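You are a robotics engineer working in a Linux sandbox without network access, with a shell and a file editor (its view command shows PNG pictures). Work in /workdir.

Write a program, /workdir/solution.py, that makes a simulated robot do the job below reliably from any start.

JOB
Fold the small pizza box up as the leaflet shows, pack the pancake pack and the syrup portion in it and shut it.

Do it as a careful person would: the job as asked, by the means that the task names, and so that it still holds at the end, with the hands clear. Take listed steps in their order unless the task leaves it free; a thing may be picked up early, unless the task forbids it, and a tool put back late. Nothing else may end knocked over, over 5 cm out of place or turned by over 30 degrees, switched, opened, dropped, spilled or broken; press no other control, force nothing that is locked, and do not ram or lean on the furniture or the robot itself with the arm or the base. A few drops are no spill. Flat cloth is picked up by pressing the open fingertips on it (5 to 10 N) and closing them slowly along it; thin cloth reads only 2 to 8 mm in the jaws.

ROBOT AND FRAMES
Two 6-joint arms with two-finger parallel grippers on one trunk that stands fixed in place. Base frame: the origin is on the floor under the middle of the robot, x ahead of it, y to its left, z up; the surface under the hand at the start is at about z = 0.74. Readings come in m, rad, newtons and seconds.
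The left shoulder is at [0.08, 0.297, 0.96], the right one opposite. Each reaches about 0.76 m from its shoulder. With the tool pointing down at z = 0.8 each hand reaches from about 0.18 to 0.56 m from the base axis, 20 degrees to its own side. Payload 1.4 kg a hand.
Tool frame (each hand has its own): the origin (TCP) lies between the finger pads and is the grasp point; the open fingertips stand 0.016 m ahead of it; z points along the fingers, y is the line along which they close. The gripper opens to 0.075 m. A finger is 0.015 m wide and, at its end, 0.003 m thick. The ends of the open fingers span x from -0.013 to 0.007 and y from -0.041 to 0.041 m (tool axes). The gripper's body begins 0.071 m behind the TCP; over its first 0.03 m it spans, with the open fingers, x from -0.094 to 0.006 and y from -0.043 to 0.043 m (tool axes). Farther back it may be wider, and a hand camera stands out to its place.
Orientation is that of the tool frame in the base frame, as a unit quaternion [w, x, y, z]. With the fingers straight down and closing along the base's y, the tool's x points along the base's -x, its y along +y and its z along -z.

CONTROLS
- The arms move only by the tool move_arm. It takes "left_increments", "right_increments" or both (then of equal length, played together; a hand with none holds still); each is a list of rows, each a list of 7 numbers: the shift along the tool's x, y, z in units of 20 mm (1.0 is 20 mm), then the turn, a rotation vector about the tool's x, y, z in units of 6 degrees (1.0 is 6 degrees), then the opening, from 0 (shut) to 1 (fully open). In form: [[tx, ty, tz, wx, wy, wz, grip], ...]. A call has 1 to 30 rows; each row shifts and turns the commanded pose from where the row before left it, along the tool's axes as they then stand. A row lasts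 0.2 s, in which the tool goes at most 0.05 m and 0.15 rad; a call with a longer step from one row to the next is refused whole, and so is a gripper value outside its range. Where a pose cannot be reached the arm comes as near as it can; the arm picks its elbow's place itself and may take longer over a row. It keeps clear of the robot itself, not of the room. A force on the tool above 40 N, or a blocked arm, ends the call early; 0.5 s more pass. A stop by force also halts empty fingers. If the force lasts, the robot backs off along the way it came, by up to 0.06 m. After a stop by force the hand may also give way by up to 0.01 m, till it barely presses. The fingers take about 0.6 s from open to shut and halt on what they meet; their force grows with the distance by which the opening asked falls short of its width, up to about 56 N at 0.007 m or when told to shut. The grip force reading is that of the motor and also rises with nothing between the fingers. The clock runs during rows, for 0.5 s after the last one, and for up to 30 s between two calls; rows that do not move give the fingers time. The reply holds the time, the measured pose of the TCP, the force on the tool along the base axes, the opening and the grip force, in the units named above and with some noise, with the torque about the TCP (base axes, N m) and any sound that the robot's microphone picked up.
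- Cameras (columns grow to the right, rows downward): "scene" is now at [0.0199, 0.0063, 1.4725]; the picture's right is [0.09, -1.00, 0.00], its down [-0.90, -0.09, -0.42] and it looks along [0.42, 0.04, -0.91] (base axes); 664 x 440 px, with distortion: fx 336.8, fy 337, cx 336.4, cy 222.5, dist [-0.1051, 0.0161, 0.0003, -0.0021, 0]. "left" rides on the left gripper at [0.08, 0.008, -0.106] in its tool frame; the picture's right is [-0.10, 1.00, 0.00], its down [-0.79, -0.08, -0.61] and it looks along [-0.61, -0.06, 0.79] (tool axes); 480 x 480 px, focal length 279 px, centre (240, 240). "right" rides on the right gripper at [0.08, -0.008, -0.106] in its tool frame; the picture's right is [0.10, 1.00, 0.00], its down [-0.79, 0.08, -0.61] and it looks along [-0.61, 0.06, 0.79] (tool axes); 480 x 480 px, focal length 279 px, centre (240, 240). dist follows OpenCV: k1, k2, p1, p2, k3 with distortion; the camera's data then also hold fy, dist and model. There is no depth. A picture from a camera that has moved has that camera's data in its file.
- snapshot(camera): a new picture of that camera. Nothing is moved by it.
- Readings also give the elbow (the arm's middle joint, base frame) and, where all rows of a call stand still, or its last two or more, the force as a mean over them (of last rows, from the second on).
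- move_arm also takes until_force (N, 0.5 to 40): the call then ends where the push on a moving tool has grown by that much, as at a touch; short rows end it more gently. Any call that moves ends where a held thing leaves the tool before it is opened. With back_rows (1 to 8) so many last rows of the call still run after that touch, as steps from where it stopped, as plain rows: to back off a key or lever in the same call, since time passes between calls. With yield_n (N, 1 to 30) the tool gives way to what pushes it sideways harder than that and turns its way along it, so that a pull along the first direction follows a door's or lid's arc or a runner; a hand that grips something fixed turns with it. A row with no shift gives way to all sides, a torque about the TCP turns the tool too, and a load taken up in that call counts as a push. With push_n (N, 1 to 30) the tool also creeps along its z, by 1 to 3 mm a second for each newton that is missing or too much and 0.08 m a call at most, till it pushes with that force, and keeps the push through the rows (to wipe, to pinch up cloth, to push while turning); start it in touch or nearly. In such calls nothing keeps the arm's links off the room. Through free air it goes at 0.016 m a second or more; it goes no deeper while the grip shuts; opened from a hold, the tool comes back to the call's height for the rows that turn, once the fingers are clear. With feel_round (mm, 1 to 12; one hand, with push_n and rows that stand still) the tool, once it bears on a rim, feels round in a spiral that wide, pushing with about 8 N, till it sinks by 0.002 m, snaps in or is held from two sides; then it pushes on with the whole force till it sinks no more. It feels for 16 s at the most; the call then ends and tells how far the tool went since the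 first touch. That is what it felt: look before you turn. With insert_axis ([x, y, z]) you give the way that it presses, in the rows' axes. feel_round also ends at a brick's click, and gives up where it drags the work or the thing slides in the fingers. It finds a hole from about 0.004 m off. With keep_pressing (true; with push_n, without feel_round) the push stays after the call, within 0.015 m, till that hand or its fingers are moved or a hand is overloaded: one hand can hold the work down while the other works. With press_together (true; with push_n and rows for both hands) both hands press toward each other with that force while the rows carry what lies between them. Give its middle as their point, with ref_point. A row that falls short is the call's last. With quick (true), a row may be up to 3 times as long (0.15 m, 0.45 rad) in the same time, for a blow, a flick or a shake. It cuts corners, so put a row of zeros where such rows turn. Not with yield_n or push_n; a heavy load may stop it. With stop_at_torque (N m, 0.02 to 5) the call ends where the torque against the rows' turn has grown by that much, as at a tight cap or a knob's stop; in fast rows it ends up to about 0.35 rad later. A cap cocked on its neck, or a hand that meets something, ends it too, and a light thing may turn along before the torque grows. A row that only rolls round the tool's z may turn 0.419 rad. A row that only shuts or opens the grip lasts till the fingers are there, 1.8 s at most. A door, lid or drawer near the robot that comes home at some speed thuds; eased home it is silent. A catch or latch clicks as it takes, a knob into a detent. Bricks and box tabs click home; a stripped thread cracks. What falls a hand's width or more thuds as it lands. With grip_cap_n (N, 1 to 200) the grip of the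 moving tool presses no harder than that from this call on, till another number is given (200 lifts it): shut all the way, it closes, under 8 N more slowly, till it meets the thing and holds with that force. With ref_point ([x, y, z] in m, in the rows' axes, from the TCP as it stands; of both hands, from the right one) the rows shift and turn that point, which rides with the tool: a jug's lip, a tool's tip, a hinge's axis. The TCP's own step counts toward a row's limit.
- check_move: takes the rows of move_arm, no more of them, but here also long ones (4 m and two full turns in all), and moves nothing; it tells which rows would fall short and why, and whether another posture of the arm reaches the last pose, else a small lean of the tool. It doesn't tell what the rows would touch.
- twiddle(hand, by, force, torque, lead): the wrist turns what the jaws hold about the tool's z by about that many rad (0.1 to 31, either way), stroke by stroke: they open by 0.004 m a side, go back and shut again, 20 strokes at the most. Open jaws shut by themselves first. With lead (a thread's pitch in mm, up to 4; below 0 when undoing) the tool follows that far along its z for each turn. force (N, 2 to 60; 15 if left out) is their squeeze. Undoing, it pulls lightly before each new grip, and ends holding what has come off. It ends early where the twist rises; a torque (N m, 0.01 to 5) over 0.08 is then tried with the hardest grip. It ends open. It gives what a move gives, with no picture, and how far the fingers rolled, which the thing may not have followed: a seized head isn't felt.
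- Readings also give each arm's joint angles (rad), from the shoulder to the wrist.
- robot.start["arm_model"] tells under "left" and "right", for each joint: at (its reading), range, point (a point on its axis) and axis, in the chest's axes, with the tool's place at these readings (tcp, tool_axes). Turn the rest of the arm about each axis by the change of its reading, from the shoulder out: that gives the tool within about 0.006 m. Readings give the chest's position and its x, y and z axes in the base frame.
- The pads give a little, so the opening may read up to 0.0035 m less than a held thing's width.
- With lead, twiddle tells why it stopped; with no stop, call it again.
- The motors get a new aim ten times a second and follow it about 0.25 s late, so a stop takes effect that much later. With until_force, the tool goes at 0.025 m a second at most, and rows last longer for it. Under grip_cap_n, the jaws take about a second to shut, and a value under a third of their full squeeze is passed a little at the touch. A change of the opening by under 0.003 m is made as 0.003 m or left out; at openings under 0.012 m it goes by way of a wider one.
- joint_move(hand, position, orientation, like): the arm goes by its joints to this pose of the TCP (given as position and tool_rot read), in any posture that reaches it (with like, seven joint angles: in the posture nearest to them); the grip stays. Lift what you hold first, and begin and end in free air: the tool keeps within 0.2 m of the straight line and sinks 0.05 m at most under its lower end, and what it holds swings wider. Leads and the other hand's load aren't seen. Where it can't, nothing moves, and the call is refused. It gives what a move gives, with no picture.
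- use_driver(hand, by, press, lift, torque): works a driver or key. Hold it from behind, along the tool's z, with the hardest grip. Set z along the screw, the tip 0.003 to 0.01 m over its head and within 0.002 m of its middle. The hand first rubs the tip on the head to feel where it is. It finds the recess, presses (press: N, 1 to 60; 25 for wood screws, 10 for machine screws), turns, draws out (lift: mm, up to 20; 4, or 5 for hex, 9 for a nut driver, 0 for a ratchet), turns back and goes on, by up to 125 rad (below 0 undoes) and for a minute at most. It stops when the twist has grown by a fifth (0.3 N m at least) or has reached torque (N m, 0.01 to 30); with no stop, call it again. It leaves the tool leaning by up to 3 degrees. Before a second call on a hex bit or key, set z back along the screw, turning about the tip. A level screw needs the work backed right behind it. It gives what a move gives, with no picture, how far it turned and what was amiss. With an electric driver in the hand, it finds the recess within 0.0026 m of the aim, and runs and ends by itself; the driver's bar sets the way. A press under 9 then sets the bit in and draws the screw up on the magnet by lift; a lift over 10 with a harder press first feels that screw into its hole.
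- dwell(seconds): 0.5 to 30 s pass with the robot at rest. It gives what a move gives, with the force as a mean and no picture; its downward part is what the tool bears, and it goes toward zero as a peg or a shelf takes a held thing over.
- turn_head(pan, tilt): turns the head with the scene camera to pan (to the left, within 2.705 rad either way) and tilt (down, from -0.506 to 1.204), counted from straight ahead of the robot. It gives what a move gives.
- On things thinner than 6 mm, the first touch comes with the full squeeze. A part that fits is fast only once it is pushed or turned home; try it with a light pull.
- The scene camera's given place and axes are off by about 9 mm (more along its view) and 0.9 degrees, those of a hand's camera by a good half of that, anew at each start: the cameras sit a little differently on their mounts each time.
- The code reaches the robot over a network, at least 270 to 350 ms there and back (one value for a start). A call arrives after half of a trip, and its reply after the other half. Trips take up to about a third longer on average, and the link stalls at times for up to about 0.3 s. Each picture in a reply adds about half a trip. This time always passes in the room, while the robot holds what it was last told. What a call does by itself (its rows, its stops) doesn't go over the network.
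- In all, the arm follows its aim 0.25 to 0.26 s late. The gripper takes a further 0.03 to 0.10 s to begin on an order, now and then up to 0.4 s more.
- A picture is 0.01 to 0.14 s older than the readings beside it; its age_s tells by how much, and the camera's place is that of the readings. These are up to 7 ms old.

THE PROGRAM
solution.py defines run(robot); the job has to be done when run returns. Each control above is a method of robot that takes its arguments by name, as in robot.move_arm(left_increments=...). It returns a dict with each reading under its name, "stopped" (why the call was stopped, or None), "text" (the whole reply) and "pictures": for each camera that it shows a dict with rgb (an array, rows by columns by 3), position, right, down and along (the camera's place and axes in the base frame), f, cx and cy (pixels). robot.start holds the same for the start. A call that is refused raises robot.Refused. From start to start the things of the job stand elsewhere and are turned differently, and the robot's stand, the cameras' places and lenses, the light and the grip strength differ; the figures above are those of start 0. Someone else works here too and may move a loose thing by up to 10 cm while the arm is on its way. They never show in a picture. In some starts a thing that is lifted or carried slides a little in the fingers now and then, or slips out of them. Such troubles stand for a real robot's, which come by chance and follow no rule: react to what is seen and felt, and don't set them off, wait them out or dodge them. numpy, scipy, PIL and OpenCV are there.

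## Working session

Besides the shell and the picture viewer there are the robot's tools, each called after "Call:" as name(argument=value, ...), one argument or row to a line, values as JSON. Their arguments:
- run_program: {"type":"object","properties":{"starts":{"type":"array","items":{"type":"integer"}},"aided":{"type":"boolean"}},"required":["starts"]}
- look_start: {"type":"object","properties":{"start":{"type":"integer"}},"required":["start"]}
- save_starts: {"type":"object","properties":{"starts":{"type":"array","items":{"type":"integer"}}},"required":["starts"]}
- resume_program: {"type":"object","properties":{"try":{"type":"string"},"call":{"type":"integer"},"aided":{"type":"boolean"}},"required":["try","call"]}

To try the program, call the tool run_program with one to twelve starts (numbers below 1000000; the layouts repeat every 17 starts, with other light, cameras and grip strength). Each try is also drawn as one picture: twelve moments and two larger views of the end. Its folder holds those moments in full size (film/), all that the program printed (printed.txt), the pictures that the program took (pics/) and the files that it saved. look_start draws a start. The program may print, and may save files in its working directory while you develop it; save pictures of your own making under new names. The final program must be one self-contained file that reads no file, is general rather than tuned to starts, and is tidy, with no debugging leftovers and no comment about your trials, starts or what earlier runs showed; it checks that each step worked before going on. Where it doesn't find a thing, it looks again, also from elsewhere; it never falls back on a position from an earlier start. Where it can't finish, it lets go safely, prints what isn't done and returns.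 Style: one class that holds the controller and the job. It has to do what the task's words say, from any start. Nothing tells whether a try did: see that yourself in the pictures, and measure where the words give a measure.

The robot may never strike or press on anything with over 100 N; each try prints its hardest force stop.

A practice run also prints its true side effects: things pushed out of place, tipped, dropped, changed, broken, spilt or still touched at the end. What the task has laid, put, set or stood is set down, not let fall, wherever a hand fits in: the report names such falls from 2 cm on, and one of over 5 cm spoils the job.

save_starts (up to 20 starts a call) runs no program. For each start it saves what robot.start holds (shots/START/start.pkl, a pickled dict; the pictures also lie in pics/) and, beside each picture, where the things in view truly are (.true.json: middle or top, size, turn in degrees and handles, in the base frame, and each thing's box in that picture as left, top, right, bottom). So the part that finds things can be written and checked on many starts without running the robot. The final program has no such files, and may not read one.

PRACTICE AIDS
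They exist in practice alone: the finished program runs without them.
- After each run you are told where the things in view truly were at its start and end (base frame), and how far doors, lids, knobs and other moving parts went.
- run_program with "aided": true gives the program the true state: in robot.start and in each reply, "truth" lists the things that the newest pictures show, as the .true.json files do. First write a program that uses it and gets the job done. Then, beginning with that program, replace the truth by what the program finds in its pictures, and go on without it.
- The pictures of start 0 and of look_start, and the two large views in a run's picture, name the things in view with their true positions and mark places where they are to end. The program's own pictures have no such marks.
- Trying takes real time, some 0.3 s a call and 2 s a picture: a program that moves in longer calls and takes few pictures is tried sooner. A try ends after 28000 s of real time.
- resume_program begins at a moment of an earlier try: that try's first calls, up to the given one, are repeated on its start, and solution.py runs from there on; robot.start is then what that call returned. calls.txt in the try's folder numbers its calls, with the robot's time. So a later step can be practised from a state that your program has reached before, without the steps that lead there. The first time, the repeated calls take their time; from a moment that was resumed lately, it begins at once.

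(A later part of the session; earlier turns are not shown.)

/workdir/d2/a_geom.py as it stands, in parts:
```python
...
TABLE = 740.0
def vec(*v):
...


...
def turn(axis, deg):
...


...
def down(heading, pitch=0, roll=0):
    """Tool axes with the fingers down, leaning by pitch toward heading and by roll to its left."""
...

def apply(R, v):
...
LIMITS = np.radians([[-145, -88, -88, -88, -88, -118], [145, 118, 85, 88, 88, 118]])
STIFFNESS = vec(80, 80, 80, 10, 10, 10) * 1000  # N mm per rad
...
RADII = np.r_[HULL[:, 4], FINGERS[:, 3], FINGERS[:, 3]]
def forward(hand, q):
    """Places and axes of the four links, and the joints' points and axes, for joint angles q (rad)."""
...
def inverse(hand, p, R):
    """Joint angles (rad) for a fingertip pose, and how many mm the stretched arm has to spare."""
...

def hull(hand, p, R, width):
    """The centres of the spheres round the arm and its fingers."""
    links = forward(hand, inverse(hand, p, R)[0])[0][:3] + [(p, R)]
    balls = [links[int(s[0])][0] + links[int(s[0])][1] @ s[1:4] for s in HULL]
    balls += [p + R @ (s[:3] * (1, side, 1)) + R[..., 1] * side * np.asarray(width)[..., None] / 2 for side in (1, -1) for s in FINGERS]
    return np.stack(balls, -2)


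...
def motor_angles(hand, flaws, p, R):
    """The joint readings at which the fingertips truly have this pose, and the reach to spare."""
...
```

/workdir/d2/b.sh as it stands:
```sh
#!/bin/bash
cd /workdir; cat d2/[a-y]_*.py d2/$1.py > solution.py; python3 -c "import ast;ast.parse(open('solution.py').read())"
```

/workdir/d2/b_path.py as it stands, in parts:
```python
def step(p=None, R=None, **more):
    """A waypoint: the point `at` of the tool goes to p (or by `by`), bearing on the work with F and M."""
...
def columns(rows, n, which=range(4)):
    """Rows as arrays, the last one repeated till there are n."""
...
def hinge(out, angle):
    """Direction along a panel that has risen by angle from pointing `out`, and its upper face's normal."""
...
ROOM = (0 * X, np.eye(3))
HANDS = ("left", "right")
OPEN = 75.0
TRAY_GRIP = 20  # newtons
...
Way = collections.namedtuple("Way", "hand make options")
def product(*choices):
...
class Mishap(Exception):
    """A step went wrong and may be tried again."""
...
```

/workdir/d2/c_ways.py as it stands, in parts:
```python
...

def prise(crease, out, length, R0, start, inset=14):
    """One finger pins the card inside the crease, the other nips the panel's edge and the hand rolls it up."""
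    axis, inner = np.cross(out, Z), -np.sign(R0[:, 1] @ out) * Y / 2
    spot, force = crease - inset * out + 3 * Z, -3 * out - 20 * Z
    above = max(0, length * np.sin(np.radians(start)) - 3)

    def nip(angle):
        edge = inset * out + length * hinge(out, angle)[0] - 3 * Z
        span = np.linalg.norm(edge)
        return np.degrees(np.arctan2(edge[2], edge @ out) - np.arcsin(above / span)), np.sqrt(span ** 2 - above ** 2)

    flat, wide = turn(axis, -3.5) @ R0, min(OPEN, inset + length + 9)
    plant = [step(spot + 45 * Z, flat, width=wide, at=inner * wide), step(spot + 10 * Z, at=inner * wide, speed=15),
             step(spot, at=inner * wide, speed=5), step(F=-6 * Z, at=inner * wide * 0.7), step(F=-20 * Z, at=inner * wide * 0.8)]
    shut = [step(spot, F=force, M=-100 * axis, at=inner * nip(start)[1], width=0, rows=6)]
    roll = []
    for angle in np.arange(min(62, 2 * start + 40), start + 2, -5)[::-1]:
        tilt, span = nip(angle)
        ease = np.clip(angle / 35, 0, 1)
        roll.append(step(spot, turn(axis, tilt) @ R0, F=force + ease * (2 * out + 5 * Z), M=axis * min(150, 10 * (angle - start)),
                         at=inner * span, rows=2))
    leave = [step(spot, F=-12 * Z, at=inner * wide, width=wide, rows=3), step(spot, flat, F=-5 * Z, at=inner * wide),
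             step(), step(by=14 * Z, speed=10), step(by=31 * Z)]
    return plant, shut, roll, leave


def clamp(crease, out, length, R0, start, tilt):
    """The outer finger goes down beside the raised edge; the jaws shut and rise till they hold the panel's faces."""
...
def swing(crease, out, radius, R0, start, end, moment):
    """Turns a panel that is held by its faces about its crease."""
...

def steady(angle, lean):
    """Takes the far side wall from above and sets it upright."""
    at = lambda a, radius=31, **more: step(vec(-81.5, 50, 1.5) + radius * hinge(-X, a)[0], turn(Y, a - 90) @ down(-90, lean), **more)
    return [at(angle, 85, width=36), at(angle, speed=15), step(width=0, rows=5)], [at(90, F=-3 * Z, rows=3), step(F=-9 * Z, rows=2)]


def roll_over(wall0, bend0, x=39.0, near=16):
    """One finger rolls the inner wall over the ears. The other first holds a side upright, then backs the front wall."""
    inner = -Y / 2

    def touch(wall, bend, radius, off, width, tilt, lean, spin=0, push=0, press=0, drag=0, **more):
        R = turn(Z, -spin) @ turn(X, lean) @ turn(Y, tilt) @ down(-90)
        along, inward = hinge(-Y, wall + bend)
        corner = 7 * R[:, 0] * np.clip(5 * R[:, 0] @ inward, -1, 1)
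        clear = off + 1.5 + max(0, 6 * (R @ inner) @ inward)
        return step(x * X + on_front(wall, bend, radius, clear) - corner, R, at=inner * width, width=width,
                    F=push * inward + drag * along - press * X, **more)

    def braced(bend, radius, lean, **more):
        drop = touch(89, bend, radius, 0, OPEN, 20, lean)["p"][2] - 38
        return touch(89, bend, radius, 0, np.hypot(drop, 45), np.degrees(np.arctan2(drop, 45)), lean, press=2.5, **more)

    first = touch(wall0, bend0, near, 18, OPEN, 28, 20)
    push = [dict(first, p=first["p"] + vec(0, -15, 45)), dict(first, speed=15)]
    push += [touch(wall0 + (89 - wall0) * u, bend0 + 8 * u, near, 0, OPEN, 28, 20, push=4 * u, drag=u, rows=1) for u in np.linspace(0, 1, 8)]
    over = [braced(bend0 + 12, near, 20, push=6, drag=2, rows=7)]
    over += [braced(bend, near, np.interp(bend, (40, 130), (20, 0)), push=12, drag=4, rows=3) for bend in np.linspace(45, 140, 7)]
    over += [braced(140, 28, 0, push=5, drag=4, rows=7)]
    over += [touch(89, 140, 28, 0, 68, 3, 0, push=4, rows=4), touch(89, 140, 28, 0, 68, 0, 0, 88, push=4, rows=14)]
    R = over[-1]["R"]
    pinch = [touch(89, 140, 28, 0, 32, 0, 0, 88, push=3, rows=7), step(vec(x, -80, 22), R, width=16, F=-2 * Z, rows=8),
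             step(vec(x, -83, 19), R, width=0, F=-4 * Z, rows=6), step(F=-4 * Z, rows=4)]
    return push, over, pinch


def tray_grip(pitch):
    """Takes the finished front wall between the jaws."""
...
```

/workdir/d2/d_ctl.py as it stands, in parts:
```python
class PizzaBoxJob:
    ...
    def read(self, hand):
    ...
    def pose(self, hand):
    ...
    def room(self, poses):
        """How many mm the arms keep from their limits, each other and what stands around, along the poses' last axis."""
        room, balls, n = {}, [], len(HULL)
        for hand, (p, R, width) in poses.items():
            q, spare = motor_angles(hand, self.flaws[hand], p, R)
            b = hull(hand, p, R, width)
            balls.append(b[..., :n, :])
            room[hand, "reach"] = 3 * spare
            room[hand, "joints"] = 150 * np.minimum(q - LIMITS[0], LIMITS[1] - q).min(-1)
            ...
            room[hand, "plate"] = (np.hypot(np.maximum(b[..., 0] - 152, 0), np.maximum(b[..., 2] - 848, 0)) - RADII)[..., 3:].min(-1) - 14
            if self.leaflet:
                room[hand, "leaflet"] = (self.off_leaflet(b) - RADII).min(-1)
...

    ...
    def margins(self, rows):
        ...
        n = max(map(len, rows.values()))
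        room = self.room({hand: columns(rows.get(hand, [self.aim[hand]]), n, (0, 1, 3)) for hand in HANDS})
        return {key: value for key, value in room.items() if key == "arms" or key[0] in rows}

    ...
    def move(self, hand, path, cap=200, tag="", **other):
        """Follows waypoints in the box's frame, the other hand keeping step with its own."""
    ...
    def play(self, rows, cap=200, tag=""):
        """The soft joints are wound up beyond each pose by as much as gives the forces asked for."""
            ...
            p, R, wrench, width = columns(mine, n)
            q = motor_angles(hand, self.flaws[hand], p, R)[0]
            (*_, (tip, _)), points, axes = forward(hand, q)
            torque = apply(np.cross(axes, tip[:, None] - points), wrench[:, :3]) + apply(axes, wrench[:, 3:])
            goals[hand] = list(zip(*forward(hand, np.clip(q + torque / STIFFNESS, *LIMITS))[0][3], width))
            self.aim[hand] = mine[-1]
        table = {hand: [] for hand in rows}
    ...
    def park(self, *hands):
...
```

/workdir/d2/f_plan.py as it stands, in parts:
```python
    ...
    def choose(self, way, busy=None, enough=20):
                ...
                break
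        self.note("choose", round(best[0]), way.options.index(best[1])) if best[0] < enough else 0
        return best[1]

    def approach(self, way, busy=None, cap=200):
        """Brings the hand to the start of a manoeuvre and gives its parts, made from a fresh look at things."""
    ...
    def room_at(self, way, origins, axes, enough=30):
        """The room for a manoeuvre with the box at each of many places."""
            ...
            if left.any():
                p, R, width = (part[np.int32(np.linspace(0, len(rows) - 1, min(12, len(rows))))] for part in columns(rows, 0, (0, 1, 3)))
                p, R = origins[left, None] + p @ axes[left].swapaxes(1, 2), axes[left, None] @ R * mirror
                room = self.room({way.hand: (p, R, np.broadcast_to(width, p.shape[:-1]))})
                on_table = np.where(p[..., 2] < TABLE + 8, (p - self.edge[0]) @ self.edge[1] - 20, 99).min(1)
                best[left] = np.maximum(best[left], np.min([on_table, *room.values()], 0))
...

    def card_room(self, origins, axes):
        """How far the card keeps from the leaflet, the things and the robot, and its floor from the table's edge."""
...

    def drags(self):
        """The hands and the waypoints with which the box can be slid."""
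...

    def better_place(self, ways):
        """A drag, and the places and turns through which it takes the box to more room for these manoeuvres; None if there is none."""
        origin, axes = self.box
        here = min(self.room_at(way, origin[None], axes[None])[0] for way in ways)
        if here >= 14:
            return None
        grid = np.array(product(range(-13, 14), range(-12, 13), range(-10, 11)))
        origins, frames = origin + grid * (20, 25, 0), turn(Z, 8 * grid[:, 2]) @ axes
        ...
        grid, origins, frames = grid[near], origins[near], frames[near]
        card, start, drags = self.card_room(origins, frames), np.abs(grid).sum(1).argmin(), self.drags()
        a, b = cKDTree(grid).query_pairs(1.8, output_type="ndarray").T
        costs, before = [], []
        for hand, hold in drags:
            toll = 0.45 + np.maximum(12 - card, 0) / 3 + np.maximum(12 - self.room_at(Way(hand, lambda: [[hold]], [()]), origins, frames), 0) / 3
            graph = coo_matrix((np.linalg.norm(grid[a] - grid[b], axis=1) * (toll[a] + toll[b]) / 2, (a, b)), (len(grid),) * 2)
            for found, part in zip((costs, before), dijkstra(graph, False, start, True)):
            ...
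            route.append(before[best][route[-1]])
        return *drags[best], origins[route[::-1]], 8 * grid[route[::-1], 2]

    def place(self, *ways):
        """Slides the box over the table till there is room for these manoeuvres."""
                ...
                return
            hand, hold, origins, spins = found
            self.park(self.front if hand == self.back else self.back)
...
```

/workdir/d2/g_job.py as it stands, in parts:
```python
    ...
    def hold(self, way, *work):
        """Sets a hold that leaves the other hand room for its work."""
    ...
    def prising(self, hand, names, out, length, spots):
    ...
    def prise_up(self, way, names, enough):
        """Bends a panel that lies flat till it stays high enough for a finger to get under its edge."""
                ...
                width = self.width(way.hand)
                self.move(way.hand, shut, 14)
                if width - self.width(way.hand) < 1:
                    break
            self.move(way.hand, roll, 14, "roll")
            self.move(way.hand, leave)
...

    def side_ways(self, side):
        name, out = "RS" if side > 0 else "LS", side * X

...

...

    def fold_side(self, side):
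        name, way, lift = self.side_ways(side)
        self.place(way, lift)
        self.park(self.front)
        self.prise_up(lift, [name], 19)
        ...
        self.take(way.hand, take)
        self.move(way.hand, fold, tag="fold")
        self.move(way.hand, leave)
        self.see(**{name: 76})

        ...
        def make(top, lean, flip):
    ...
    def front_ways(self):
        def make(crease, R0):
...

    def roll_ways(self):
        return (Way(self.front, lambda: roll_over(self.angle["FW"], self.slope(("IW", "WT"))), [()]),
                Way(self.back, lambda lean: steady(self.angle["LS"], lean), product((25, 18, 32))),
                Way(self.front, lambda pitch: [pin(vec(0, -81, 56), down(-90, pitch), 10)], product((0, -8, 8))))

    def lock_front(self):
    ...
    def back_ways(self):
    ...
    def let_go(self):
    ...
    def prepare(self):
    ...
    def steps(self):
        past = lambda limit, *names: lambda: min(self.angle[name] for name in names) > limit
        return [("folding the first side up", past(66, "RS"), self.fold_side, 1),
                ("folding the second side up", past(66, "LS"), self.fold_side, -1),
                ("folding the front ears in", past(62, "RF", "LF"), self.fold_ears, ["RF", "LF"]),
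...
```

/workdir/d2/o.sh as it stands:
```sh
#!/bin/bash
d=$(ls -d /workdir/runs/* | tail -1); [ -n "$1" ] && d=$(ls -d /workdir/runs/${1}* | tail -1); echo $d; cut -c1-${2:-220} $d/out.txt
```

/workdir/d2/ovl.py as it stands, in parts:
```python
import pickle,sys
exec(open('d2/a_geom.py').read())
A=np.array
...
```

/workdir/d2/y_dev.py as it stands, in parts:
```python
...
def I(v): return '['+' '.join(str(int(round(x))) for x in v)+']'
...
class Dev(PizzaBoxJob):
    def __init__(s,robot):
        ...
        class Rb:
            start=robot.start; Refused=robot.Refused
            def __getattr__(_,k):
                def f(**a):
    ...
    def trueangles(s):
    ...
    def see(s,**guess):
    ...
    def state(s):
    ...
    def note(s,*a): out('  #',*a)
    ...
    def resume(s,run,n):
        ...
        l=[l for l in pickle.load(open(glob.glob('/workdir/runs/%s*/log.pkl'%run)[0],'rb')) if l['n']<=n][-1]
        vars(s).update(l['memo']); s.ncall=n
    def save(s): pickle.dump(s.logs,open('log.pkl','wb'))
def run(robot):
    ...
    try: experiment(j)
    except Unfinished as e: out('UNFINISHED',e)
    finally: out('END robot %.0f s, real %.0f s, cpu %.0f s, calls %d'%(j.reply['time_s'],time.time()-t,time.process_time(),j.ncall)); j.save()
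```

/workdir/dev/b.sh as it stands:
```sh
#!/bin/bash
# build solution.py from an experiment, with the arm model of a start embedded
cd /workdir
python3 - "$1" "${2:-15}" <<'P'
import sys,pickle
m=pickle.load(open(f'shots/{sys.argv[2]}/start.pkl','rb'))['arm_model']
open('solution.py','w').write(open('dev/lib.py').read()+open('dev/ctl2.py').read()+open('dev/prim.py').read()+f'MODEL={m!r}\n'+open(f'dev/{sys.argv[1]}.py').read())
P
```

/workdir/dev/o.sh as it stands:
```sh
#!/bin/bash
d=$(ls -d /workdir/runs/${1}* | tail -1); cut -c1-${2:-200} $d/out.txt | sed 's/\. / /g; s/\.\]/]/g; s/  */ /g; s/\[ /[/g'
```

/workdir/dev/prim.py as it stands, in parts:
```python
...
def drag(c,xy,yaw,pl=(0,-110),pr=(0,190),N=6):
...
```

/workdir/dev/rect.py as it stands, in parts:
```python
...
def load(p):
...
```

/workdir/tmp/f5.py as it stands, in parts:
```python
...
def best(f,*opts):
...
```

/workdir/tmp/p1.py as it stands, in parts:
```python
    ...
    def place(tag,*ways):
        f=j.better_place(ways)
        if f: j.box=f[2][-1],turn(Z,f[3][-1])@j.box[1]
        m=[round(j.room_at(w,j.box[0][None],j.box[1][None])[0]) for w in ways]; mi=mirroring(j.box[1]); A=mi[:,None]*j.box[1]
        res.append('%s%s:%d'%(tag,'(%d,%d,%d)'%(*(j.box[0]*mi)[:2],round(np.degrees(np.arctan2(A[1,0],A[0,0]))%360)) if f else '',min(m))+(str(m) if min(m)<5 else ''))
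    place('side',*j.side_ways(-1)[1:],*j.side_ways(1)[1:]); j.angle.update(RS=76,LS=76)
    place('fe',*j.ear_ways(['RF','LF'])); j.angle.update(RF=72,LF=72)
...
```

```bash
cd /workdir; python3 - <<'E'
s=open('d2/a_geom.py').read()
s=s.replace('''def hull(hand, p, R, width):
    """The centres of the spheres round the arm and its fingers."""
    links = forward(hand, inverse(hand, p, R)[0])[0][:3] + [(p, R)]
''','''def wound_up(hand, q, wrench):
    """The joint angles to command so that the soft arm, held at q, bears on the work with this force and moment."""
    (*_, (tip, _)), points, axes = forward(hand, q)
    return q + (apply(np.cross(axes, tip[..., None, :] - points), wrench[..., :3]) + apply(axes, wrench[..., 3:])) / STIFFNESS


def hull(hand, p, R, width):
    """The centres of the spheres round the arm and its fingers."""
    links = forward(hand, inverse(hand, p, R)[0])[0][:3] + [(p, R)]
''')
open('d2/a_geom.py','w').write(s)
s=open('d2/d_ctl.py').read()
a=s.index("        for hand, (p, R, width) in poses.items():"); b=s.index("            if self.leaflet:")
s=s[:a]+'''        off_plate = lambda b: (np.hypot(np.maximum(b[..., 0] - 152, 0), np.maximum(b[..., 2] - 848, 0)) - RADII)[..., 3:].min(-1)
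        for hand, (p, R, wrench, width) in poses.items():
            q, spare = motor_angles(hand, self.flaws[hand], p, R)
            b = hull(hand, p, R, width)
            balls.append(b[..., :n, :])
            room[hand, "reach"] = 3 * spare
            room[hand, "joints"] = 150 * np.minimum(q - LIMITS[0], LIMITS[1] - q).min(-1)
            room[hand, "table"] = (b[..., 2] - TABLE - RADII)[..., :n - 1].min(-1)
            room[hand, "plate"] = off_plate(b) - 14
            if np.abs(wrench[..., :3]).max() > 5:
                q = wound_up(hand, q, wrench)
                room[hand, "force"] = np.minimum(off_plate(hull(hand, *forward(hand, q)[0][3], width)) - 4,
                                                 8 + 150 * np.minimum(q - LIMITS[0], LIMITS[1] - q).min(-1))
'''+s[b:]
s=s.replace("columns(rows.get(hand, [self.aim[hand]]), n, (0, 1, 3)) for hand in HANDS","columns(rows.get(hand, [self.aim[hand]]), n) for hand in HANDS")
a=s.index("            q = motor_angles(hand, self.flaws[hand], p, R)[0]\n            (*_"); b=s.index("            self.aim[hand] = mine[-1]")
s=s[:a]+'''            q = wound_up(hand, motor_angles(hand, self.flaws[hand], p, R)[0], wrench)
            goals[hand] = list(zip(*forward(hand, np.clip(q, *LIMITS))[0][3], np.minimum(width, OPEN)))
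'''+s[b:]
open('d2/d_ctl.py','w').write(s)

s=open('d2/f_plan.py').read()
s=s.replace('''        self.note("choose", round(best[0]), way.options.index(best[1])) if best[0] < enough else 0''','''        self.note("choose", round(best[0])) if best[0] < 10 else 0''')
a=s.index("                p, R, width = (part["); b=s.index("                on_table")
s=s[:a]+'''                p, R, wrench, width = (part[np.int32(np.linspace(0, len(rows) - 1, min(12, len(rows))))] for part in columns(rows, 0))
                turned = lambda v: v @ axes[left].swapaxes(1, 2)
                p, wrench = origins[left, None] + turned(p), np.concatenate([turned(wrench[:, :3]), mirror[1] * turned(wrench[:, 3:])], -1)
                room = self.room({way.hand: (p, axes[left, None] @ R * mirror, wrench, np.broadcast_to(width, p.shape[:-1]))})
'''+s[b:]
a=s.index("    def drags("); b=s.index("    def better_place(")
s=s[:a]+'''    def room_here(self, *ways):
        return min(self.room_at(way, self.box[0][None], self.box[1][None])[0] for way in ways)

    def drags(self):
        """The grips with which the box can be slid."""
        if self.tray is not None:
            return [Way(self.front, lambda pitch: [tray_grip(pitch)], [self.tray])]
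        names = [name for name in ("RS", "LS") if self.angle[name] > 55] or [name for name in ("RS", "LS") if self.angle[name] > 15]
        drags = [Way(hand, lambda name, *how: [side_grip(name, self.angle[name], *how)], [(name, y * end, lean * end)])
                 for name in names for hand, end in ((self.back, 1), (self.front, -1)) for y, lean in ((10, 15), (40, 28))]
        return [drag for drag in drags if self.room_here(drag) > 0]

'''+s[b:]
s=s.replace('''        origin, axes = self.box
        here = min(self.room_at(way, origin[None], axes[None])[0] for way in ways)
        if here >= 14:
            return None
''','''        (origin, axes), here = self.box, self.room_here(*ways)
        drags = here < 14 and self.drags()
        if not drags:
            return None
''')
s=s.replace("card, start, drags = self.card_room(origins, frames), np.abs(grid).sum(1).argmin(), self.drags()","card, start = self.card_room(origins, frames), np.abs(grid).sum(1).argmin()")
s=s.replace('''        for hand, hold in drags:
            toll = 0.45 + np.maximum(12 - card, 0) / 3 + np.maximum(12 - self.room_at(Way(hand, lambda: [[hold]], [()]), origins, frames), 0) / 3
''','''        for drag in drags:
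            p, R, _, width = self.rows(drag.hand, drag.make(*drag.options[0])[0], ROOM)[-1]
            reach = self.room_at(Way(drag.hand, lambda: [[step(p, R, width=width)]], [()]), origins, frames)
            toll = 0.45 + np.maximum(12 - card, 0) / 3 + np.maximum(12 - reach, 0) / 3
''')
s=s.replace("return *drags[best], origins","return drags[best], origins")
a=s.index("            hand, hold, origins, spins = found")
s=s[:a]+'''            drag, origins, spins = found
            hand = drag.hand
            self.park(self.front if hand == self.back else self.back)
            if self.tray is None:
                self.take(hand, self.approach(drag)[0])
            (origin, axes), (p, R, _, width) = self.box, self.aim[hand]
            if np.linalg.norm(origin - origins[0]) < 15:
                stops = np.c_[origins, spins]
                stops = np.concatenate([np.linspace(a, b, 4)[1:] for a, b in zip(stops, stops[1:])] + [stops[-1:]] * 2)
                rows = [(goal + Q @ (p - origin), Q @ R, np.r_[-3 * Z, 0 * Z], width) for goal, Q in zip(stops[:, :3], turn(Z, stops[:, 3]))]
                self.box = origins[-1], turn(Z, spins[-1]) @ axes
                if not self.play({hand: rows}, 200 if self.tray is None else TRAY_GRIP, "slide"):
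                    raise Mishap("the box is stuck")
            if self.tray is None:
                name = drag.options[0][0]
                self.move(hand, [step(rows=2), step(width=36 if self.angle[name] > 55 else 60, rows=3), step(by=60 * Z)])
                self.see(**{name: max(35, self.angle[name])})
            else:
                self.see()
'''
open('d2/f_plan.py','w').write(s)

s=open('d2/c_ways.py').read()
a=s.index("def steady("); b=s.index("def roll_over(")
s=s[:a]+'''def on_side(name, angle, y, lean, radius=31, **more):
    """The fingertips astride a side wall, leaning toward the front."""
    out = X if name == "RS" else -X
    R = turn(np.cross(out, Z), angle - 90) @ down(-90 * np.sign(lean), abs(lean))
    return step(81.5 * out + vec(0, y, 1.5) + radius * hinge(out, angle)[0], R, **more)


def side_grip(name, angle, y, lean):
    """Takes a side wall by its faces."""
    if angle > 55:
        return [on_side(name, angle, y, lean, 85, width=36), on_side(name, angle, y, lean, speed=15), step(width=0, rows=5)]
    out = X if name == "RS" else -X
    return clamp(81.5 * out + y * Y, out, 51, down(-90 * np.sign(lean), abs(lean)), max(17, angle), 20)[0]


'''+s[b:]
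open('d2/c_ways.py','w').write(s)

s=open('d2/g_job.py').read()
a=s.index("    def side_ways("); b=s.index("        self.place(way, lift)\n        self.park(self.front)")
s=s[:a]+'''    def side_ways(self, name, hand, top=138):
        out = X if name == "RS" else -X

        def fold(crease, R0):
            take, radius = clamp(crease, out, 51, R0, np.clip(self.angle[name], 19, 66), 20)
            there, back = swing(crease, out, radius, R0, 70, top, 150), swing(crease, out, radius, R0, top, min(top, 100), 0)
            return take, there + back, [step(width=50, rows=3), step(by=60 * Z)]

        spots = [(81.5 * out + y * Y, down(-90 if hand == self.back else 90, lean)) for y in (0, 40, -40) for lean in (20, 28, 12)]
        return Way(hand, fold, spots), self.prising(hand, [name], out, 51, spots)

    def lift_edge(self):
        """The flat blank cannot be slid, so the side that is easiest to reach gives the first hold."""
        name, hand = max(product(("RS", "LS"), (self.back, self.front)), key=lambda job: self.room_here(*self.side_ways(*job, 70)))
        self.park(self.front if hand == self.back else self.back)
        self.prise_up(self.side_ways(name, hand)[1], [name], 19)

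    def fold_side(self, name):
        way, lift = self.side_ways(name, self.back)
'''+s[b:]
s=s.replace("        self.place(way, lift)\n        self.park(self.front)","        self.place(way, *[lift][:self.angle[name] <= 19])\n        self.park(self.front)")
s=s.replace('''        self.move(way.hand, fold, tag="fold")
        self.move(way.hand, leave)
        self.see(**{name: 76})''','''        self.move(way.hand, fold + leave, tag="fold")
        self.see(**{name: 76})''')
s=s.replace('''lambda lean: steady(self.angle["LS"], lean), product''','''steady, product''')
s=s.replace('''    def roll_ways(self):
''','''    def roll_ways(self):
        def steady(lean):
            return side_grip("LS", self.angle["LS"], 50, lean), [on_side("LS", 90, 50, lean, F=-3 * Z, rows=3), step(F=-9 * Z, rows=2)]

''')
s=s.replace('''        return [("folding the first side up", past(66, "RS"), self.fold_side, 1),
                ("folding the second side up", past(66, "LS"), self.fold_side, -1),''','''        return [("lifting an edge of the blank", lambda: max(self.angle["RS"], self.angle["LS"]) > 19, self.lift_edge),
                ("folding the first side up", past(66, "RS"), self.fold_side, "RS"),
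                ("folding the second side up", past(66, "LS"), self.fold_side, "LS"),''')
open('d2/g_job.py','w').write(s)

s=open('tmp/p1.py').read()
s=s.replace("j.box=f[2][-1],turn(Z,f[3][-1])","j.box=f[1][-1],turn(Z,f[2][-1])")
s=s.replace("    place('side',*j.side_ways(-1)[1:],*j.side_ways(1)[1:]); j.angle.update(RS=76,LS=76)",'''    name,hand=max(product(("RS","LS"),(j.back,j.front)),key=lambda job:j.room_here(*j.side_ways(*job,70))); res.append('%s%s:%d'%(name,hand[0],j.room_here(*j.side_ways(name,hand,70)))); j.angle[name]=22
    for name in ('RS','LS'): w=j.side_ways(name,j.back); place(name,*w[:1+(j.angle[name]<19)]); j.angle[name]=76''')
open('tmp/p1.py','w').write(s)
s=open('d2/y_dev.py').read()
s=s.replace("    except Unfinished as e: out('UNFINISHED',e)\n","    except Unfinished as e: out('UNFINISHED',e)\n    except Exception: import traceback; out(''.join(traceback.format_exc().splitlines(True)[-9:]))\n")
s=s.replace("j.ncall)); j.save()","j.ncall)); j.save(); QUIET and robot.turn_head(pan=2.5,tilt=-.4)")
s=s.replace("CAMS=(","QUIET=True\nCAMS=(")
open('d2/y_dev.py','w').write(s)
E
export OMP_NUM_THREADS=1; (python3 tmp/p1.py 15 0 1 2 3 4 5 & python3 tmp/p1.py 6 7 8 9 10 11 13 16; wait)
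```

```text
15 LSl:33 RS(392,24,175):30 LS(372,0,167):29 fe:24 be(412,0,159):30 front:59 roll:48 back(452,0,175):30 shove:37 RW(432,0,191):32 LW(432,24,167):35 FL(432,24,175):42 34s
6 RSr:40 RS:54 LS(474,88,141):39 fe(414,113,181):34 be(394,88,165):27 front:46 roll:49 back(434,88,197):35 shove:37 RW(434,13,197):30 LW(434,38,173):34 FL:40 35s
0 LSl:31 RS(399,94,181):30 LS(379,69,165):35 fe(379,69,173):35 be:14 front:59 roll:19 back(379,69,181):35 shove:35 RW(379,44,197):31 LW(379,69,173):41 FL(379,69,181):32 34s
7 RSl:47 RS(411,143,166):41 LS(411,143,150):36 fe(391,143,166):30 be(351,118,174):15 front:34 roll(371,168,166):37 back(391,118,198):33 shove:37 RW(391,93,206):31 LW(371,118,182):33 FL:33 48s
1 LSl:61 RS(372,-15,188):8 LS(312,-15,180):39 fe(332,-15,172):25 be(332,-15,188):28 front(332,-15,180):19 roll(392,34,164):29 back(352,34,180):33 shove:38 RW(352,34,196):34 LW(352,34,172):31 FL(352,34,180):32 33s
8 RSr:54 RS:54 LS(441,-1,157):33 fe(361,23,173):31 be(401,-1,165):33 front(401,-26,165):30 roll:25 back(401,-26,173):36 shove:37 RW(401,-51,181):34 LW(381,-26,165):36 FL:25 39s
2 RSl:51 RS(459,108,160):54 LS(459,83,144):37 fe(379,133,176):30 be(399,58,160):25 front:38 roll:65 back(419,83,208):30 shove(419,83,200):35 RW:15 LW(419,83,176):43 FL:28 45s
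9 RSr:40 RS:54 LS(451,78,145):50 fe(451,103,193):35 be(431,28,161):20 front:36 roll:62 back(431,78,201):26 shove:34 RW(431,78,161):31 LW:64 FL(431,78,177):44 33s
3 RSl:68 RS(437,115,171):32 LS(457,115,139):50 fe(417,140,187):40 be(437,65,139):10 front(437,90,155):40 roll:61 back(457,65,195):27 shove:36 RW(457,90,163):30 LW:44 FL(457,90,179):41 41s
10 RSl:32 RS:41 LS(435,118,146):30 fe(395,193,170):32 be(435,118,138):6 front(415,168,154):32 roll:42 back(355,143,202):29 shove:32 RW(375,143,170):30 LW:59 FL(375,143,186):47 43s
4 RSr:48 RS:43 LS(374,73,166):54 fe:22 be:25 front:45 roll:33 back(374,73,182):32 shove:36 RW(374,48,198):32 LW(354,48,174):36 FL:15 28s
11 LSl:50 RS(399,5,165):33 LS:47 fe(379,5,173):31 be(419,5,165):31 front:36 roll:37 back(419,55,173):31 shove:33 RW(419,80,157):37 LW:48 FL(419,55,173):35 30s
13 LSr:68 RS(383,103,165):30 LS(383,53,165):30 fe:14 be:27 front:40 roll:41 back(363,103,181):35 shove:40 RW(383,128,165):31 LW:30 FL(383,103,181):44 25s
5 RSr:7 RS(387,24,167):35 LS:34 fe(367,24,175):34 be(367,0,183):31 front:36 roll(367,49,167):31 back(387,24,175):32 shove:43 RW(387,24,191):34 LW(387,24,167):39 FL(387,24,175):40 41s
16 RSr:49 RS:54 LS(508,12,135):41 fe(408,62,183):30 be(428,12,159):31 front:36 roll:49 back(448,12,167):32 shove:39 RW(448,37,151):31 LW:38 FL(448,12,167):32 34s
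```

```bash
cd /workdir; python3 - <<'E'
s=open('d2/g_job.py').read()
s=s.replace("for y in (0, 40, -40) for lean in (20, 28, 12)]","for y in (0, 35, -35, 62, -62) for lean in (20, 28, 12)]")
open('d2/g_job.py','w').write(s)
E
cat > d2/e2.py <<'E'
CAMS=('scene',)
def experiment(j):
    j.prepare()
    name,hand=max(product(("RS","LS"),(j.back,j.front)),key=lambda job:j.room_here(*j.side_ways(*job,70)))
    way=j.side_ways(name,hand)[1]; out(name,hand,j.room_here(way)); o=X if name=='RS' else -X
    def tips():
        p,R=j.pose(hand); c,B=j.box; w=j.width(hand); t=sorted([((p+R@Y*s*w/2-c)@B) for s in (1,-1)],key=lambda v:v@o)
        return 'in %.1f,%.1f out %.1f,%.1f w%.1f/%.0f F%s a%.0f'%(t[0]@o,t[0][2],t[1]@o,t[1][2],w,j.reply[hand+'_finger_force'],I(-vec(*j.reply[hand+'_ft_force'])@B),j.trueangles()[name])
    plant,shut,roll,leave=j.approach(way); out('at',j.ncall)
    j.move(hand,plant); out(tips())
    for _ in range(2): j.move(hand,shut,14); out(tips())
    for s in roll: j.move(hand,[s],14); out(tips())
    j.move(hand,leave); j.see(); out(j.state())
E
d2/b.sh e2
```

```text
(no output)
```

Call:
run_program(
  starts=[15,11],
  aided=true,
)

```text
start 15: the program ran to its end; ended at 138 s after 58 calls; force stops 0; side effects: none; picture: runs/082_start15/film.png
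truly, at the start (base frame, m): small pizza box middle [0.366, 0.077, 0.741], turned -177.0 degrees; pancake pack middle [0.451, 0.386, 0.751], turned 76.0 degrees; small pizza box inside top [0.366, 0.075, 0.743], turned -177.0 degrees; syrup portion middle [0.339, -0.407, 0.749], turned 131.0 degrees; small pizza box lid flap middle [0.384, -0.244, 0.741], turned to 0.0 degrees (shut 90.0, open 0.0); small pizza box right lid wing middle [0.282, -0.151, 0.741], turned to 0.0 degrees (shut 90.0, open 0.0); small pizza box inner wall middle [0.356, 0.246, 0.741], turned to -0.0 degrees (shut 90.0, open 0.0); small pizza box wall top middle [0.358, 0.218, 0.741], turned to -0.0 degrees (shut 90.0, open 0.0); small pizza box lid middle [0.378, -0.142, 0.741], turned to 0.0 degrees (shut 90.0, open 0.0); small pizza box right front ear middle [0.252, 0.183, 0.741], turned to -0.0 degrees (shut 90.0, open 0.0); small pizza box front wall middle [0.359, 0.189, 0.741], turned to -0.0 degrees (shut 90.0, open 0.0); small pizza box left lid wing middle [0.475, -0.14, 0.741], turned to 0.0 degrees (shut 90.0, open 0.0)
truly, at the end (base frame, m): small pizza box middle [0.372, 0.078, 0.742], turned -177.0 degrees; small pizza box inside top [0.372, 0.076, 0.743], turned -177.0 degrees; syrup portion middle [0.339, -0.407, 0.749], turned 131.0 degrees; small pizza box left side middle [0.479, 0.084, 0.742], turned to 0.3 degrees (shut 90.0, open 0.0); small pizza box left front ear middle [0.472, 0.196, 0.742], turned to 0.1 degrees (shut 90.0, open 0.0); small pizza box left back ear middle [0.484, -0.028, 0.742], turned to 0.1 degrees (shut 90.0, open 0.0); small pizza box front wall middle [0.366, 0.19, 0.742], turned to 0.1 degrees (shut 90.0, open 0.0); small pizza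 box back wall middle [0.378, -0.034, 0.742], turned to -0.0 degrees (shut 90.0, open 0.0); small pizza box wall top middle [0.364, 0.219, 0.742], turned to -0.0 degrees (shut 90.0, open 0.0); small pizza box inner wall middle [0.363, 0.247, 0.742], turned to -0.0 degrees (shut 90.0, open 0.0); small pizza box left lid wing middle [0.48, -0.139, 0.742], turned to 0.0 degrees (shut 90.0, open 0.0); small pizza box lid middle [0.383, -0.141, 0.741], turned to 0.0 degrees (shut 90.0, open 0.0); leaflet middle [0.764, 0.061, 0.873], turned -78.0 degrees; small pizza box lid flap middle [0.389, -0.243, 0.741], turned to -0.0 degrees (shut 90.0, open 0.0)
truly, parts that move: small pizza box lid flap turns from 90 (shut) to 0 (open) degrees: 0 at the start, 0 to 0 on the way, -0 at the end; small pizza box right lid wing turns from 90 (shut) to 0 (open) degrees: 0 at the start, 0 to 0 on the way, 0 at the end; small pizza box inner wall turns from 90 (shut) to 0 (open) degrees: -0 at the start, -0 to -0 on the way, -0 at the end; small pizza box wall top turns from 90 (shut) to 0 (open) degrees: -0 at the start, -0 to -0 on the way, -0 at the end; small pizza box lid turns from 90 (shut) to 0 (open) degrees: 0 at the start, -0.1 to 0 on the way, 0 at the end; small pizza box right front ear turns from 90 (shut) to 0 (open) degrees: -0 at the start, -0 to -0 on the way, 0 at the end; small pizza box front wall turns from 90 (shut) to 0 (open) degrees: -0 at the start, -0 to 0.1 on the way, 0.1 at the end; small pizza box left lid wing turns from 90 (shut) to 0 (open) degrees: 0 at the start, 0 to 0 on the way, 0 at the end

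start 11: the program ran to its end; ended at 139 s after 57 calls; force stops 0; side effects: none; picture: runs/082_start11/film.png
truly, at the start (base frame, m): small pizza box middle [0.362, -0.01, 0.741], turned 14.0 degrees; pancake pack middle [0.491, 0.346, 0.751], turned 150.0 degrees; small pizza box inside top [0.361, -0.008, 0.743], turned 14.0 degrees; syrup portion middle [0.427, -0.378, 0.749], turned 17.0 degrees; small pizza box inner wall middle [0.404, -0.174, 0.741], turned to -0.0 degrees (shut 90.0, open 0.0); small pizza box lid middle [0.307, 0.202, 0.741], turned to 0.0 degrees (shut 90.0, open 0.0); small pizza box wall top middle [0.397, -0.147, 0.741], turned to -0.0 degrees (shut 90.0, open 0.0); small pizza box right lid wing middle [0.4, 0.23, 0.741], turned to 0.0 degrees (shut 90.0, open 0.0); small pizza box left front ear middle [0.286, -0.145, 0.741], turned to -0.0 degrees (shut 90.0, open 0.0); small pizza box front wall middle [0.39, -0.119, 0.741], turned to -0.0 degrees (shut 90.0, open 0.0); small pizza box back wall middle [0.334, 0.099, 0.741], turned to -0.0 degrees (shut 90.0, open 0.0); small pizza box right back ear middle [0.438, 0.125, 0.741], turned to 0.0 degrees (shut 90.0, open 0.0); small pizza box left lid wing middle [0.213, 0.182, 0.741], turned to 0.0 degrees (shut 90.0, open 0.0); small pizza box lid flap middle [0.282, 0.302, 0.741], turned to 0.0 degrees (shut 90.0, open 0.0); small pizza box left back ear middle [0.23, 0.072, 0.741], turned to 0.0 degrees (shut 90.0, open 0.0); small pizza box right front ear middle [0.493, -0.092, 0.741], turned to -0.0 degrees (shut 90.0, open 0.0)
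truly, at the end (base frame, m): small pizza box middle [0.367, -0.007, 0.741], turned 15.0 degrees; small pizza box inside top [0.367, -0.005, 0.743], turned 15.0 degrees; syrup portion middle [0.427, -0.378, 0.749], turned 17.0 degrees; small pizza box right side middle [0.471, 0.02, 0.742], turned to 0.1 degrees (shut 90.0, open 0.0); small pizza box right back ear middle [0.443, 0.128, 0.742], turned to 0.1 degrees (shut 90.0, open 0.0); small pizza box right front ear middle [0.499, -0.089, 0.742], turned to 0.1 degrees (shut 90.0, open 0.0); small pizza box back wall middle [0.339, 0.102, 0.742], turned to 0.0 degrees (shut 90.0, open 0.0); small pizza box front wall middle [0.396, -0.116, 0.742], turned to 0.0 degrees (shut 90.0, open 0.0); small pizza box wall top middle [0.403, -0.144, 0.742], turned to -0.0 degrees (shut 90.0, open 0.0); small pizza box inner wall middle [0.41, -0.171, 0.742], turned to -0.0 degrees (shut 90.0, open 0.0); small pizza box left side middle [0.264, -0.034, 0.741], turned to -0.0 degrees (shut 90.0, open 0.0); small pizza box right lid wing middle [0.405, 0.233, 0.742], turned to 0.1 degrees (shut 90.0, open 0.0); small pizza box left back ear middle [0.236, 0.074, 0.742], turned to 0.0 degrees (shut 90.0, open 0.0); small pizza box lid middle [0.312, 0.205, 0.742], turned to -0.0 degrees (shut 90.0, open 0.0); leaflet middle [0.698, -0.075, 0.873], turned -90.0 degrees
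truly, parts that move: small pizza box inner wall turns from 90 (shut) to 0 (open) degrees: -0 at the start, -0 to -0 on the way, -0 at the end; small pizza box lid turns from 90 (shut) to 0 (open) degrees: 0 at the start, -0.1 to 0 on the way, -0 at the end; small pizza box wall top turns from 90 (shut) to 0 (open) degrees: -0 at the start, -0 to -0 on the way, -0 at the end; small pizza box right lid wing turns from 90 (shut) to 0 (open) degrees: 0 at the start, 0 to 0.1 on the way, 0.1 at the end; small pizza box left front ear turns from 90 (shut) to 0 (open) degrees: -0 at the start, -0 to -0 on the way, 0 at the end; small pizza box front wall turns from 90 (shut) to 0 (open) degrees: -0 at the start, -0 to -0 on the way, 0 at the end; small pizza box back wall turns from 90 (shut) to 0 (open) degrees: -0 at the start, -0 to 0.1 on the way, 0 at the end; small pizza box right back ear turns from 90 (shut) to 0 (open) degrees: 0 at the start, 0 to 0.1 on the way, 0.1 at the end
```

```bash
cd /workdir; for d in $(ls -d runs/* | tail -2); do echo $d; cut -c1-200 $d/out.txt; done
```

```text
runs/082_start11
gauge [-2 4 0] chi2 0.5 18
LS left 68.56969734361905
at 43
in 70.2,-1.6 out 145.0,-4.2 w74.8/0 F[-2 0 -18] a0
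in 70.2,-1.5 out 131.8,-4.3 w61.6/9 F[3 0 -18] a0
in 70.3,-1.5 out 131.9,-4.3 w61.6/8 F[3 1 -19] a0
in 70.8,-1.0 out 131.0,0.6 w60.2/10 F[4 1 -18] a5
in 70.4,-0.6 out 130.1,5.3 w60.0/8 F[3 1 -17] a10
in 74.8,-0.3 out 119.0,6.9 w44.8/0 F[2 0 -15] a0
in 79.0,0.0 out 97.0,3.7 w18.4/0 F[0 0 -15] a0
in 81.9,0.3 out 81.9,0.3 w0.0/0 F[-1 2 -12] a0
in 81.5,0.6 out 81.5,0.6 w0.0/0 F[-1 1 -14] a0
in 80.9,1.2 out 80.9,1.2 w0.0/0 F[1 3 -11] a0
in 80.4,1.2 out 80.4,1.2 w0.0/0 F[-1 2 -11] a0
box[367 -7] y15 
END robot 135 s, real 104 s, cpu 26 s, calls 56
runs/082_start15
gauge [7 -2 0] chi2 0.8 19
LS left 68.56969734361917
at 44
in 68.0,0.1 out 142.5,-3.1 w74.6/0 F[-4 0 -20] a0
in 69.3,-0.2 out 131.8,-3.5 w62.6/11 F[4 1 -19] a0
in 69.1,-0.4 out 131.6,-3.7 w62.6/12 F[4 -1 -20] a0
in 68.8,0.0 out 131.2,1.2 w62.4/11 F[3 0 -19] a5
in 68.3,0.4 out 130.3,5.6 w62.2/10 F[4 -1 -18] a10
in 69.1,0.8 out 129.1,10.4 w60.7/10 F[4 0 -17] a15
in 72.0,1.2 out 112.4,9.7 w41.3/0 F[1 -1 -15] a0
in 73.0,1.2 out 93.6,6.4 w21.3/0 F[0 0 -15] a0
in 77.5,1.5 out 77.5,1.5 w0.0/7 F[0 -1 -15] a0
in 77.2,1.5 out 77.2,1.5 w0.0/7 F[-1 -1 -13] a0
in 76.5,1.4 out 76.5,1.4 w0.0/7 F[-1 -1 -13] a0
box[372 78] y-177 
END robot 134 s, real 103 s, cpu 27 s, calls 57
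```

```bash
cd /workdir; python3 - <<'E'
s=open('d2/c_ways.py').read()
s=s.replace("spot, force = crease - inset * out + 3 * Z, -3 * out - 20 * Z","spot, force = crease - inset * out + 3 * Z, -PR['ff'] * out - PR['P'] * Z")
s=s.replace("step(F=-20 * Z, at=inner * wide * 0.8)]","step(F=-PR['P'] * Z, at=inner * wide * 0.8)]")
s=s.replace("np.arange(min(62, 2 * start + 40), start + 2, -5)","np.arange(min(62, 2 * start + PR['top']), start + 2, -5)")
s=s.replace("        ease = np.clip(angle / 35, 0, 1)\n","        ease = np.clip((angle - 20) / 30, 0, 1)\n")
s=s.replace("F=force + ease * (2 * out + 5 * Z)","F=force + ease * (PR['ff'] / 2 * out + 5 * Z)")
s=s.replace("def prise(","PR = dict(ff=8, P=26, cap=20, top=62)\n\n\ndef prise(")
open('d2/c_ways.py','w').write(s)
s=open('d2/g_job.py').read()
s=s.replace("shut, 14)","shut, PR['cap'])").replace('roll, 14, "roll")','roll, PR["cap"], "roll")')
open('d2/g_job.py','w').write(s)
E
cat > d2/e2.py <<'E'
CAMS=('scene',)
def experiment(j):
    j.resume('082_start11',43)
    jobs=[('LS',-X,j.side_ways('LS',j.back)[1]),('IW',-Y,j.front_ways()[1]),('FL',Y,j.back_ways()[1]),('RS',X,j.side_ways('RS',j.back)[1])]
    for name,o,way in jobs:
      hand=way.hand; out(name,hand,round(j.room_here(way)))
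      if j.room_here(way)<0: continue
      j.park('left' if hand=='right' else 'right')
      def tips():
        p,R=j.pose(hand); c,B=j.box; w=j.width(hand); t=sorted([((p+R@Y*s*w/2-c)@B) for s in (1,-1)],key=lambda v:v@o)
        return '%.0f,%.0f w%.0f/%.0f F%s a%.0f;'%(t[0]@o,t[0][2],w,j.reply[hand+'_finger_force'],I(-vec(*j.reply[hand+'_ft_force'])@B@np.c_[o,Z]),j.trueangles()[name])
      for v in (dict(ff=8,P=24,cap=18),dict(ff=9,P=27,cap=22),dict(ff=12,P=30,cap=28)):
        PR.update(v); plant,shut,roll,leave=j.approach(way); t=''
        j.move(hand,plant); t+=tips()
        for _ in range(2): j.move(hand,shut,PR['cap'])
        t+=tips()
        for i in range(0,len(roll),2): j.move(hand,roll[i:i+2],PR['cap']); t+=tips()
        j.move(hand,leave); j.see(); out(v,t,j.state())
        if j.angle[name]>10: break
E
d2/b.sh e2
```

```text
(no output)
```

Call:
resume_program(
  try="082_start11",
  call=43,
  aided=true,
)

```text
start 11: the program crashed; ended at 113 s after 0 calls; force stops 0; side effects: none; picture: runs/083_start11/film.png
truly, at the start (base frame, m): small pizza box middle [0.362, -0.01, 0.741], turned 14.0 degrees; pancake pack middle [0.491, 0.346, 0.751], turned 150.0 degrees; small pizza box inside top [0.361, -0.008, 0.743], turned 14.0 degrees; syrup portion middle [0.427, -0.378, 0.749], turned 17.0 degrees; small pizza box inner wall middle [0.404, -0.174, 0.741], turned to -0.0 degrees (shut 90.0, open 0.0); small pizza box lid middle [0.307, 0.202, 0.741], turned to 0.0 degrees (shut 90.0, open 0.0); small pizza box wall top middle [0.397, -0.147, 0.741], turned to -0.0 degrees (shut 90.0, open 0.0); small pizza box right lid wing middle [0.4, 0.23, 0.741], turned to 0.0 degrees (shut 90.0, open 0.0); small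 pizza box left front ear middle [0.286, -0.145, 0.741], turned to -0.0 degrees (shut 90.0, open 0.0); small pizza box front wall middle [0.39, -0.119, 0.741], turned to -0.0 degrees (shut 90.0, open 0.0); small pizza box back wall middle [0.334, 0.099, 0.741], turned to -0.0 degrees (shut 90.0, open 0.0); small pizza box right back ear middle [0.438, 0.125, 0.741], turned to 0.0 degrees (shut 90.0, open 0.0); small pizza box left lid wing middle [0.213, 0.182, 0.741], turned to 0.0 degrees (shut 90.0, open 0.0); small pizza box lid flap middle [0.282, 0.302, 0.741], turned to 0.0 degrees (shut 90.0, open 0.0); small pizza box left back ear middle [0.23, 0.072, 0.741], turned to 0.0 degrees (shut 90.0, open 0.0); small pizza box right front ear middle [0.493, -0.092, 0.741], turned to -0.0 degrees (shut 90.0, open 0.0)
truly, at the end (base frame, m): small pizza box middle [0.362, -0.01, 0.741], turned 14.0 degrees; pancake pack middle [0.491, 0.346, 0.751], turned 150.0 degrees; small pizza box inside top [0.361, -0.008, 0.743], turned 14.0 degrees; syrup portion middle [0.427, -0.378, 0.749], turned 17.0 degrees; small pizza box right side middle [0.465, 0.017, 0.741], turned to -0.0 degrees (shut 90.0, open 0.0); small pizza box right back ear middle [0.438, 0.125, 0.741], turned to 0.0 degrees (shut 90.0, open 0.0); small pizza box right front ear middle [0.493, -0.092, 0.741], turned to -0.0 degrees (shut 90.0, open 0.0); small pizza box back wall middle [0.334, 0.099, 0.741], turned to -0.0 degrees (shut 90.0, open 0.0); small pizza box front wall middle [0.39, -0.119, 0.741], turned to -0.0 degrees (shut 90.0, open 0.0); small pizza box wall top middle [0.397, -0.147, 0.741], turned to -0.0 degrees (shut 90.0, open 0.0); small pizza box inner wall middle [0.404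, -0.174, 0.741], turned to -0.0 degrees (shut 90.0, open 0.0); small pizza box left side middle [0.258, -0.037, 0.741], turned to -0.0 degrees (shut 90.0, open 0.0); small pizza box right lid wing middle [0.4, 0.23, 0.741], turned to 0.0 degrees (shut 90.0, open 0.0); small pizza box lid middle [0.307, 0.202, 0.741], turned to 0.0 degrees (shut 90.0, open 0.0); small pizza box left back ear middle [0.23, 0.072, 0.741], turned to 0.0 degrees (shut 90.0, open 0.0); leaflet middle [0.698, -0.075, 0.873], turned -90.0 degrees
truly, parts that move: small pizza box inner wall turns from 90 (shut) to 0 (open) degrees: -0 at the start, -0 to -0 on the way, -0 at the end; small pizza box lid turns from 90 (shut) to 0 (open) degrees: 0 at the start, 0 to 0 on the way, 0 at the end; small pizza box wall top turns from 90 (shut) to 0 (open) degrees: -0 at the start, -0 to -0 on the way, -0 at the end; small pizza box right lid wing turns from 90 (shut) to 0 (open) degrees: 0 at the start, 0 to 0 on the way, 0 at the end; small pizza box left front ear turns from 90 (shut) to 0 (open) degrees: -0 at the start, -0 to -0 on the way, -0 at the end; small pizza box front wall turns from 90 (shut) to 0 (open) degrees: -0 at the start, -0 to -0 on the way, -0 at the end; small pizza box back wall turns from 90 (shut) to 0 (open) degrees: -0 at the start, -0 to -0 on the way, -0 at the end; small pizza box right back ear turns from 90 (shut) to 0 (open) degrees: 0 at the start, 0 to 0 on the way, 0 at the end
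Traceback (most recent call last):
  File "solution.py", line 1443, in run
    j=Dev(robot); t=time.time()
  File "solution.py", line 1392, in __init__
    PizzaBoxJob.__init__(s,Rb())
    ~~~~~~~~~~~~~~~~~~~~^^^^^^^^
  File "solution.py", line 684, in __init__
    (p, R), (c, C) = self.read(hand), given_pose(robot.start["pictures"][hand])
                                                 ~~~~~~~~~~~~~~~~~~~~~~~^^^^^^
KeyError: 'left'
```

```bash
cd /workdir; d2/o.sh "" 420
```

```text
/workdir/runs/083_start11cut: /workdir/runs/083_start11/out.txt: No such file or directory
```

```bash
cd /workdir; python3 - <<'E'
s=open('d2/y_dev.py').read()
s=s.replace("            start=robot.start; Refused","            start=robot.start if len(robot.start.get('pictures',()))==3 else pickle.load(open('/workdir/shots/15/start.pkl','rb')); Refused")
s=s.replace("vars(s).update(l['memo']); s.ncall=n","vars(s).update(l['memo']); s.ncall=n; s.reply=l['r']")
s=s.replace("j.save(); QUIET and robot.turn_head(pan=2.5,tilt=-.4)","j.save()\n    if QUIET:\n        try: j.show=j.audit=j.note=lambda *a:0; j.let_go(); robot.turn_head(pan=2.5,tilt=-.4)\n        except Exception: pass")
open('d2/y_dev.py','w').write(s)
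E
d2/b.sh e2
```

```text
(no output)
```

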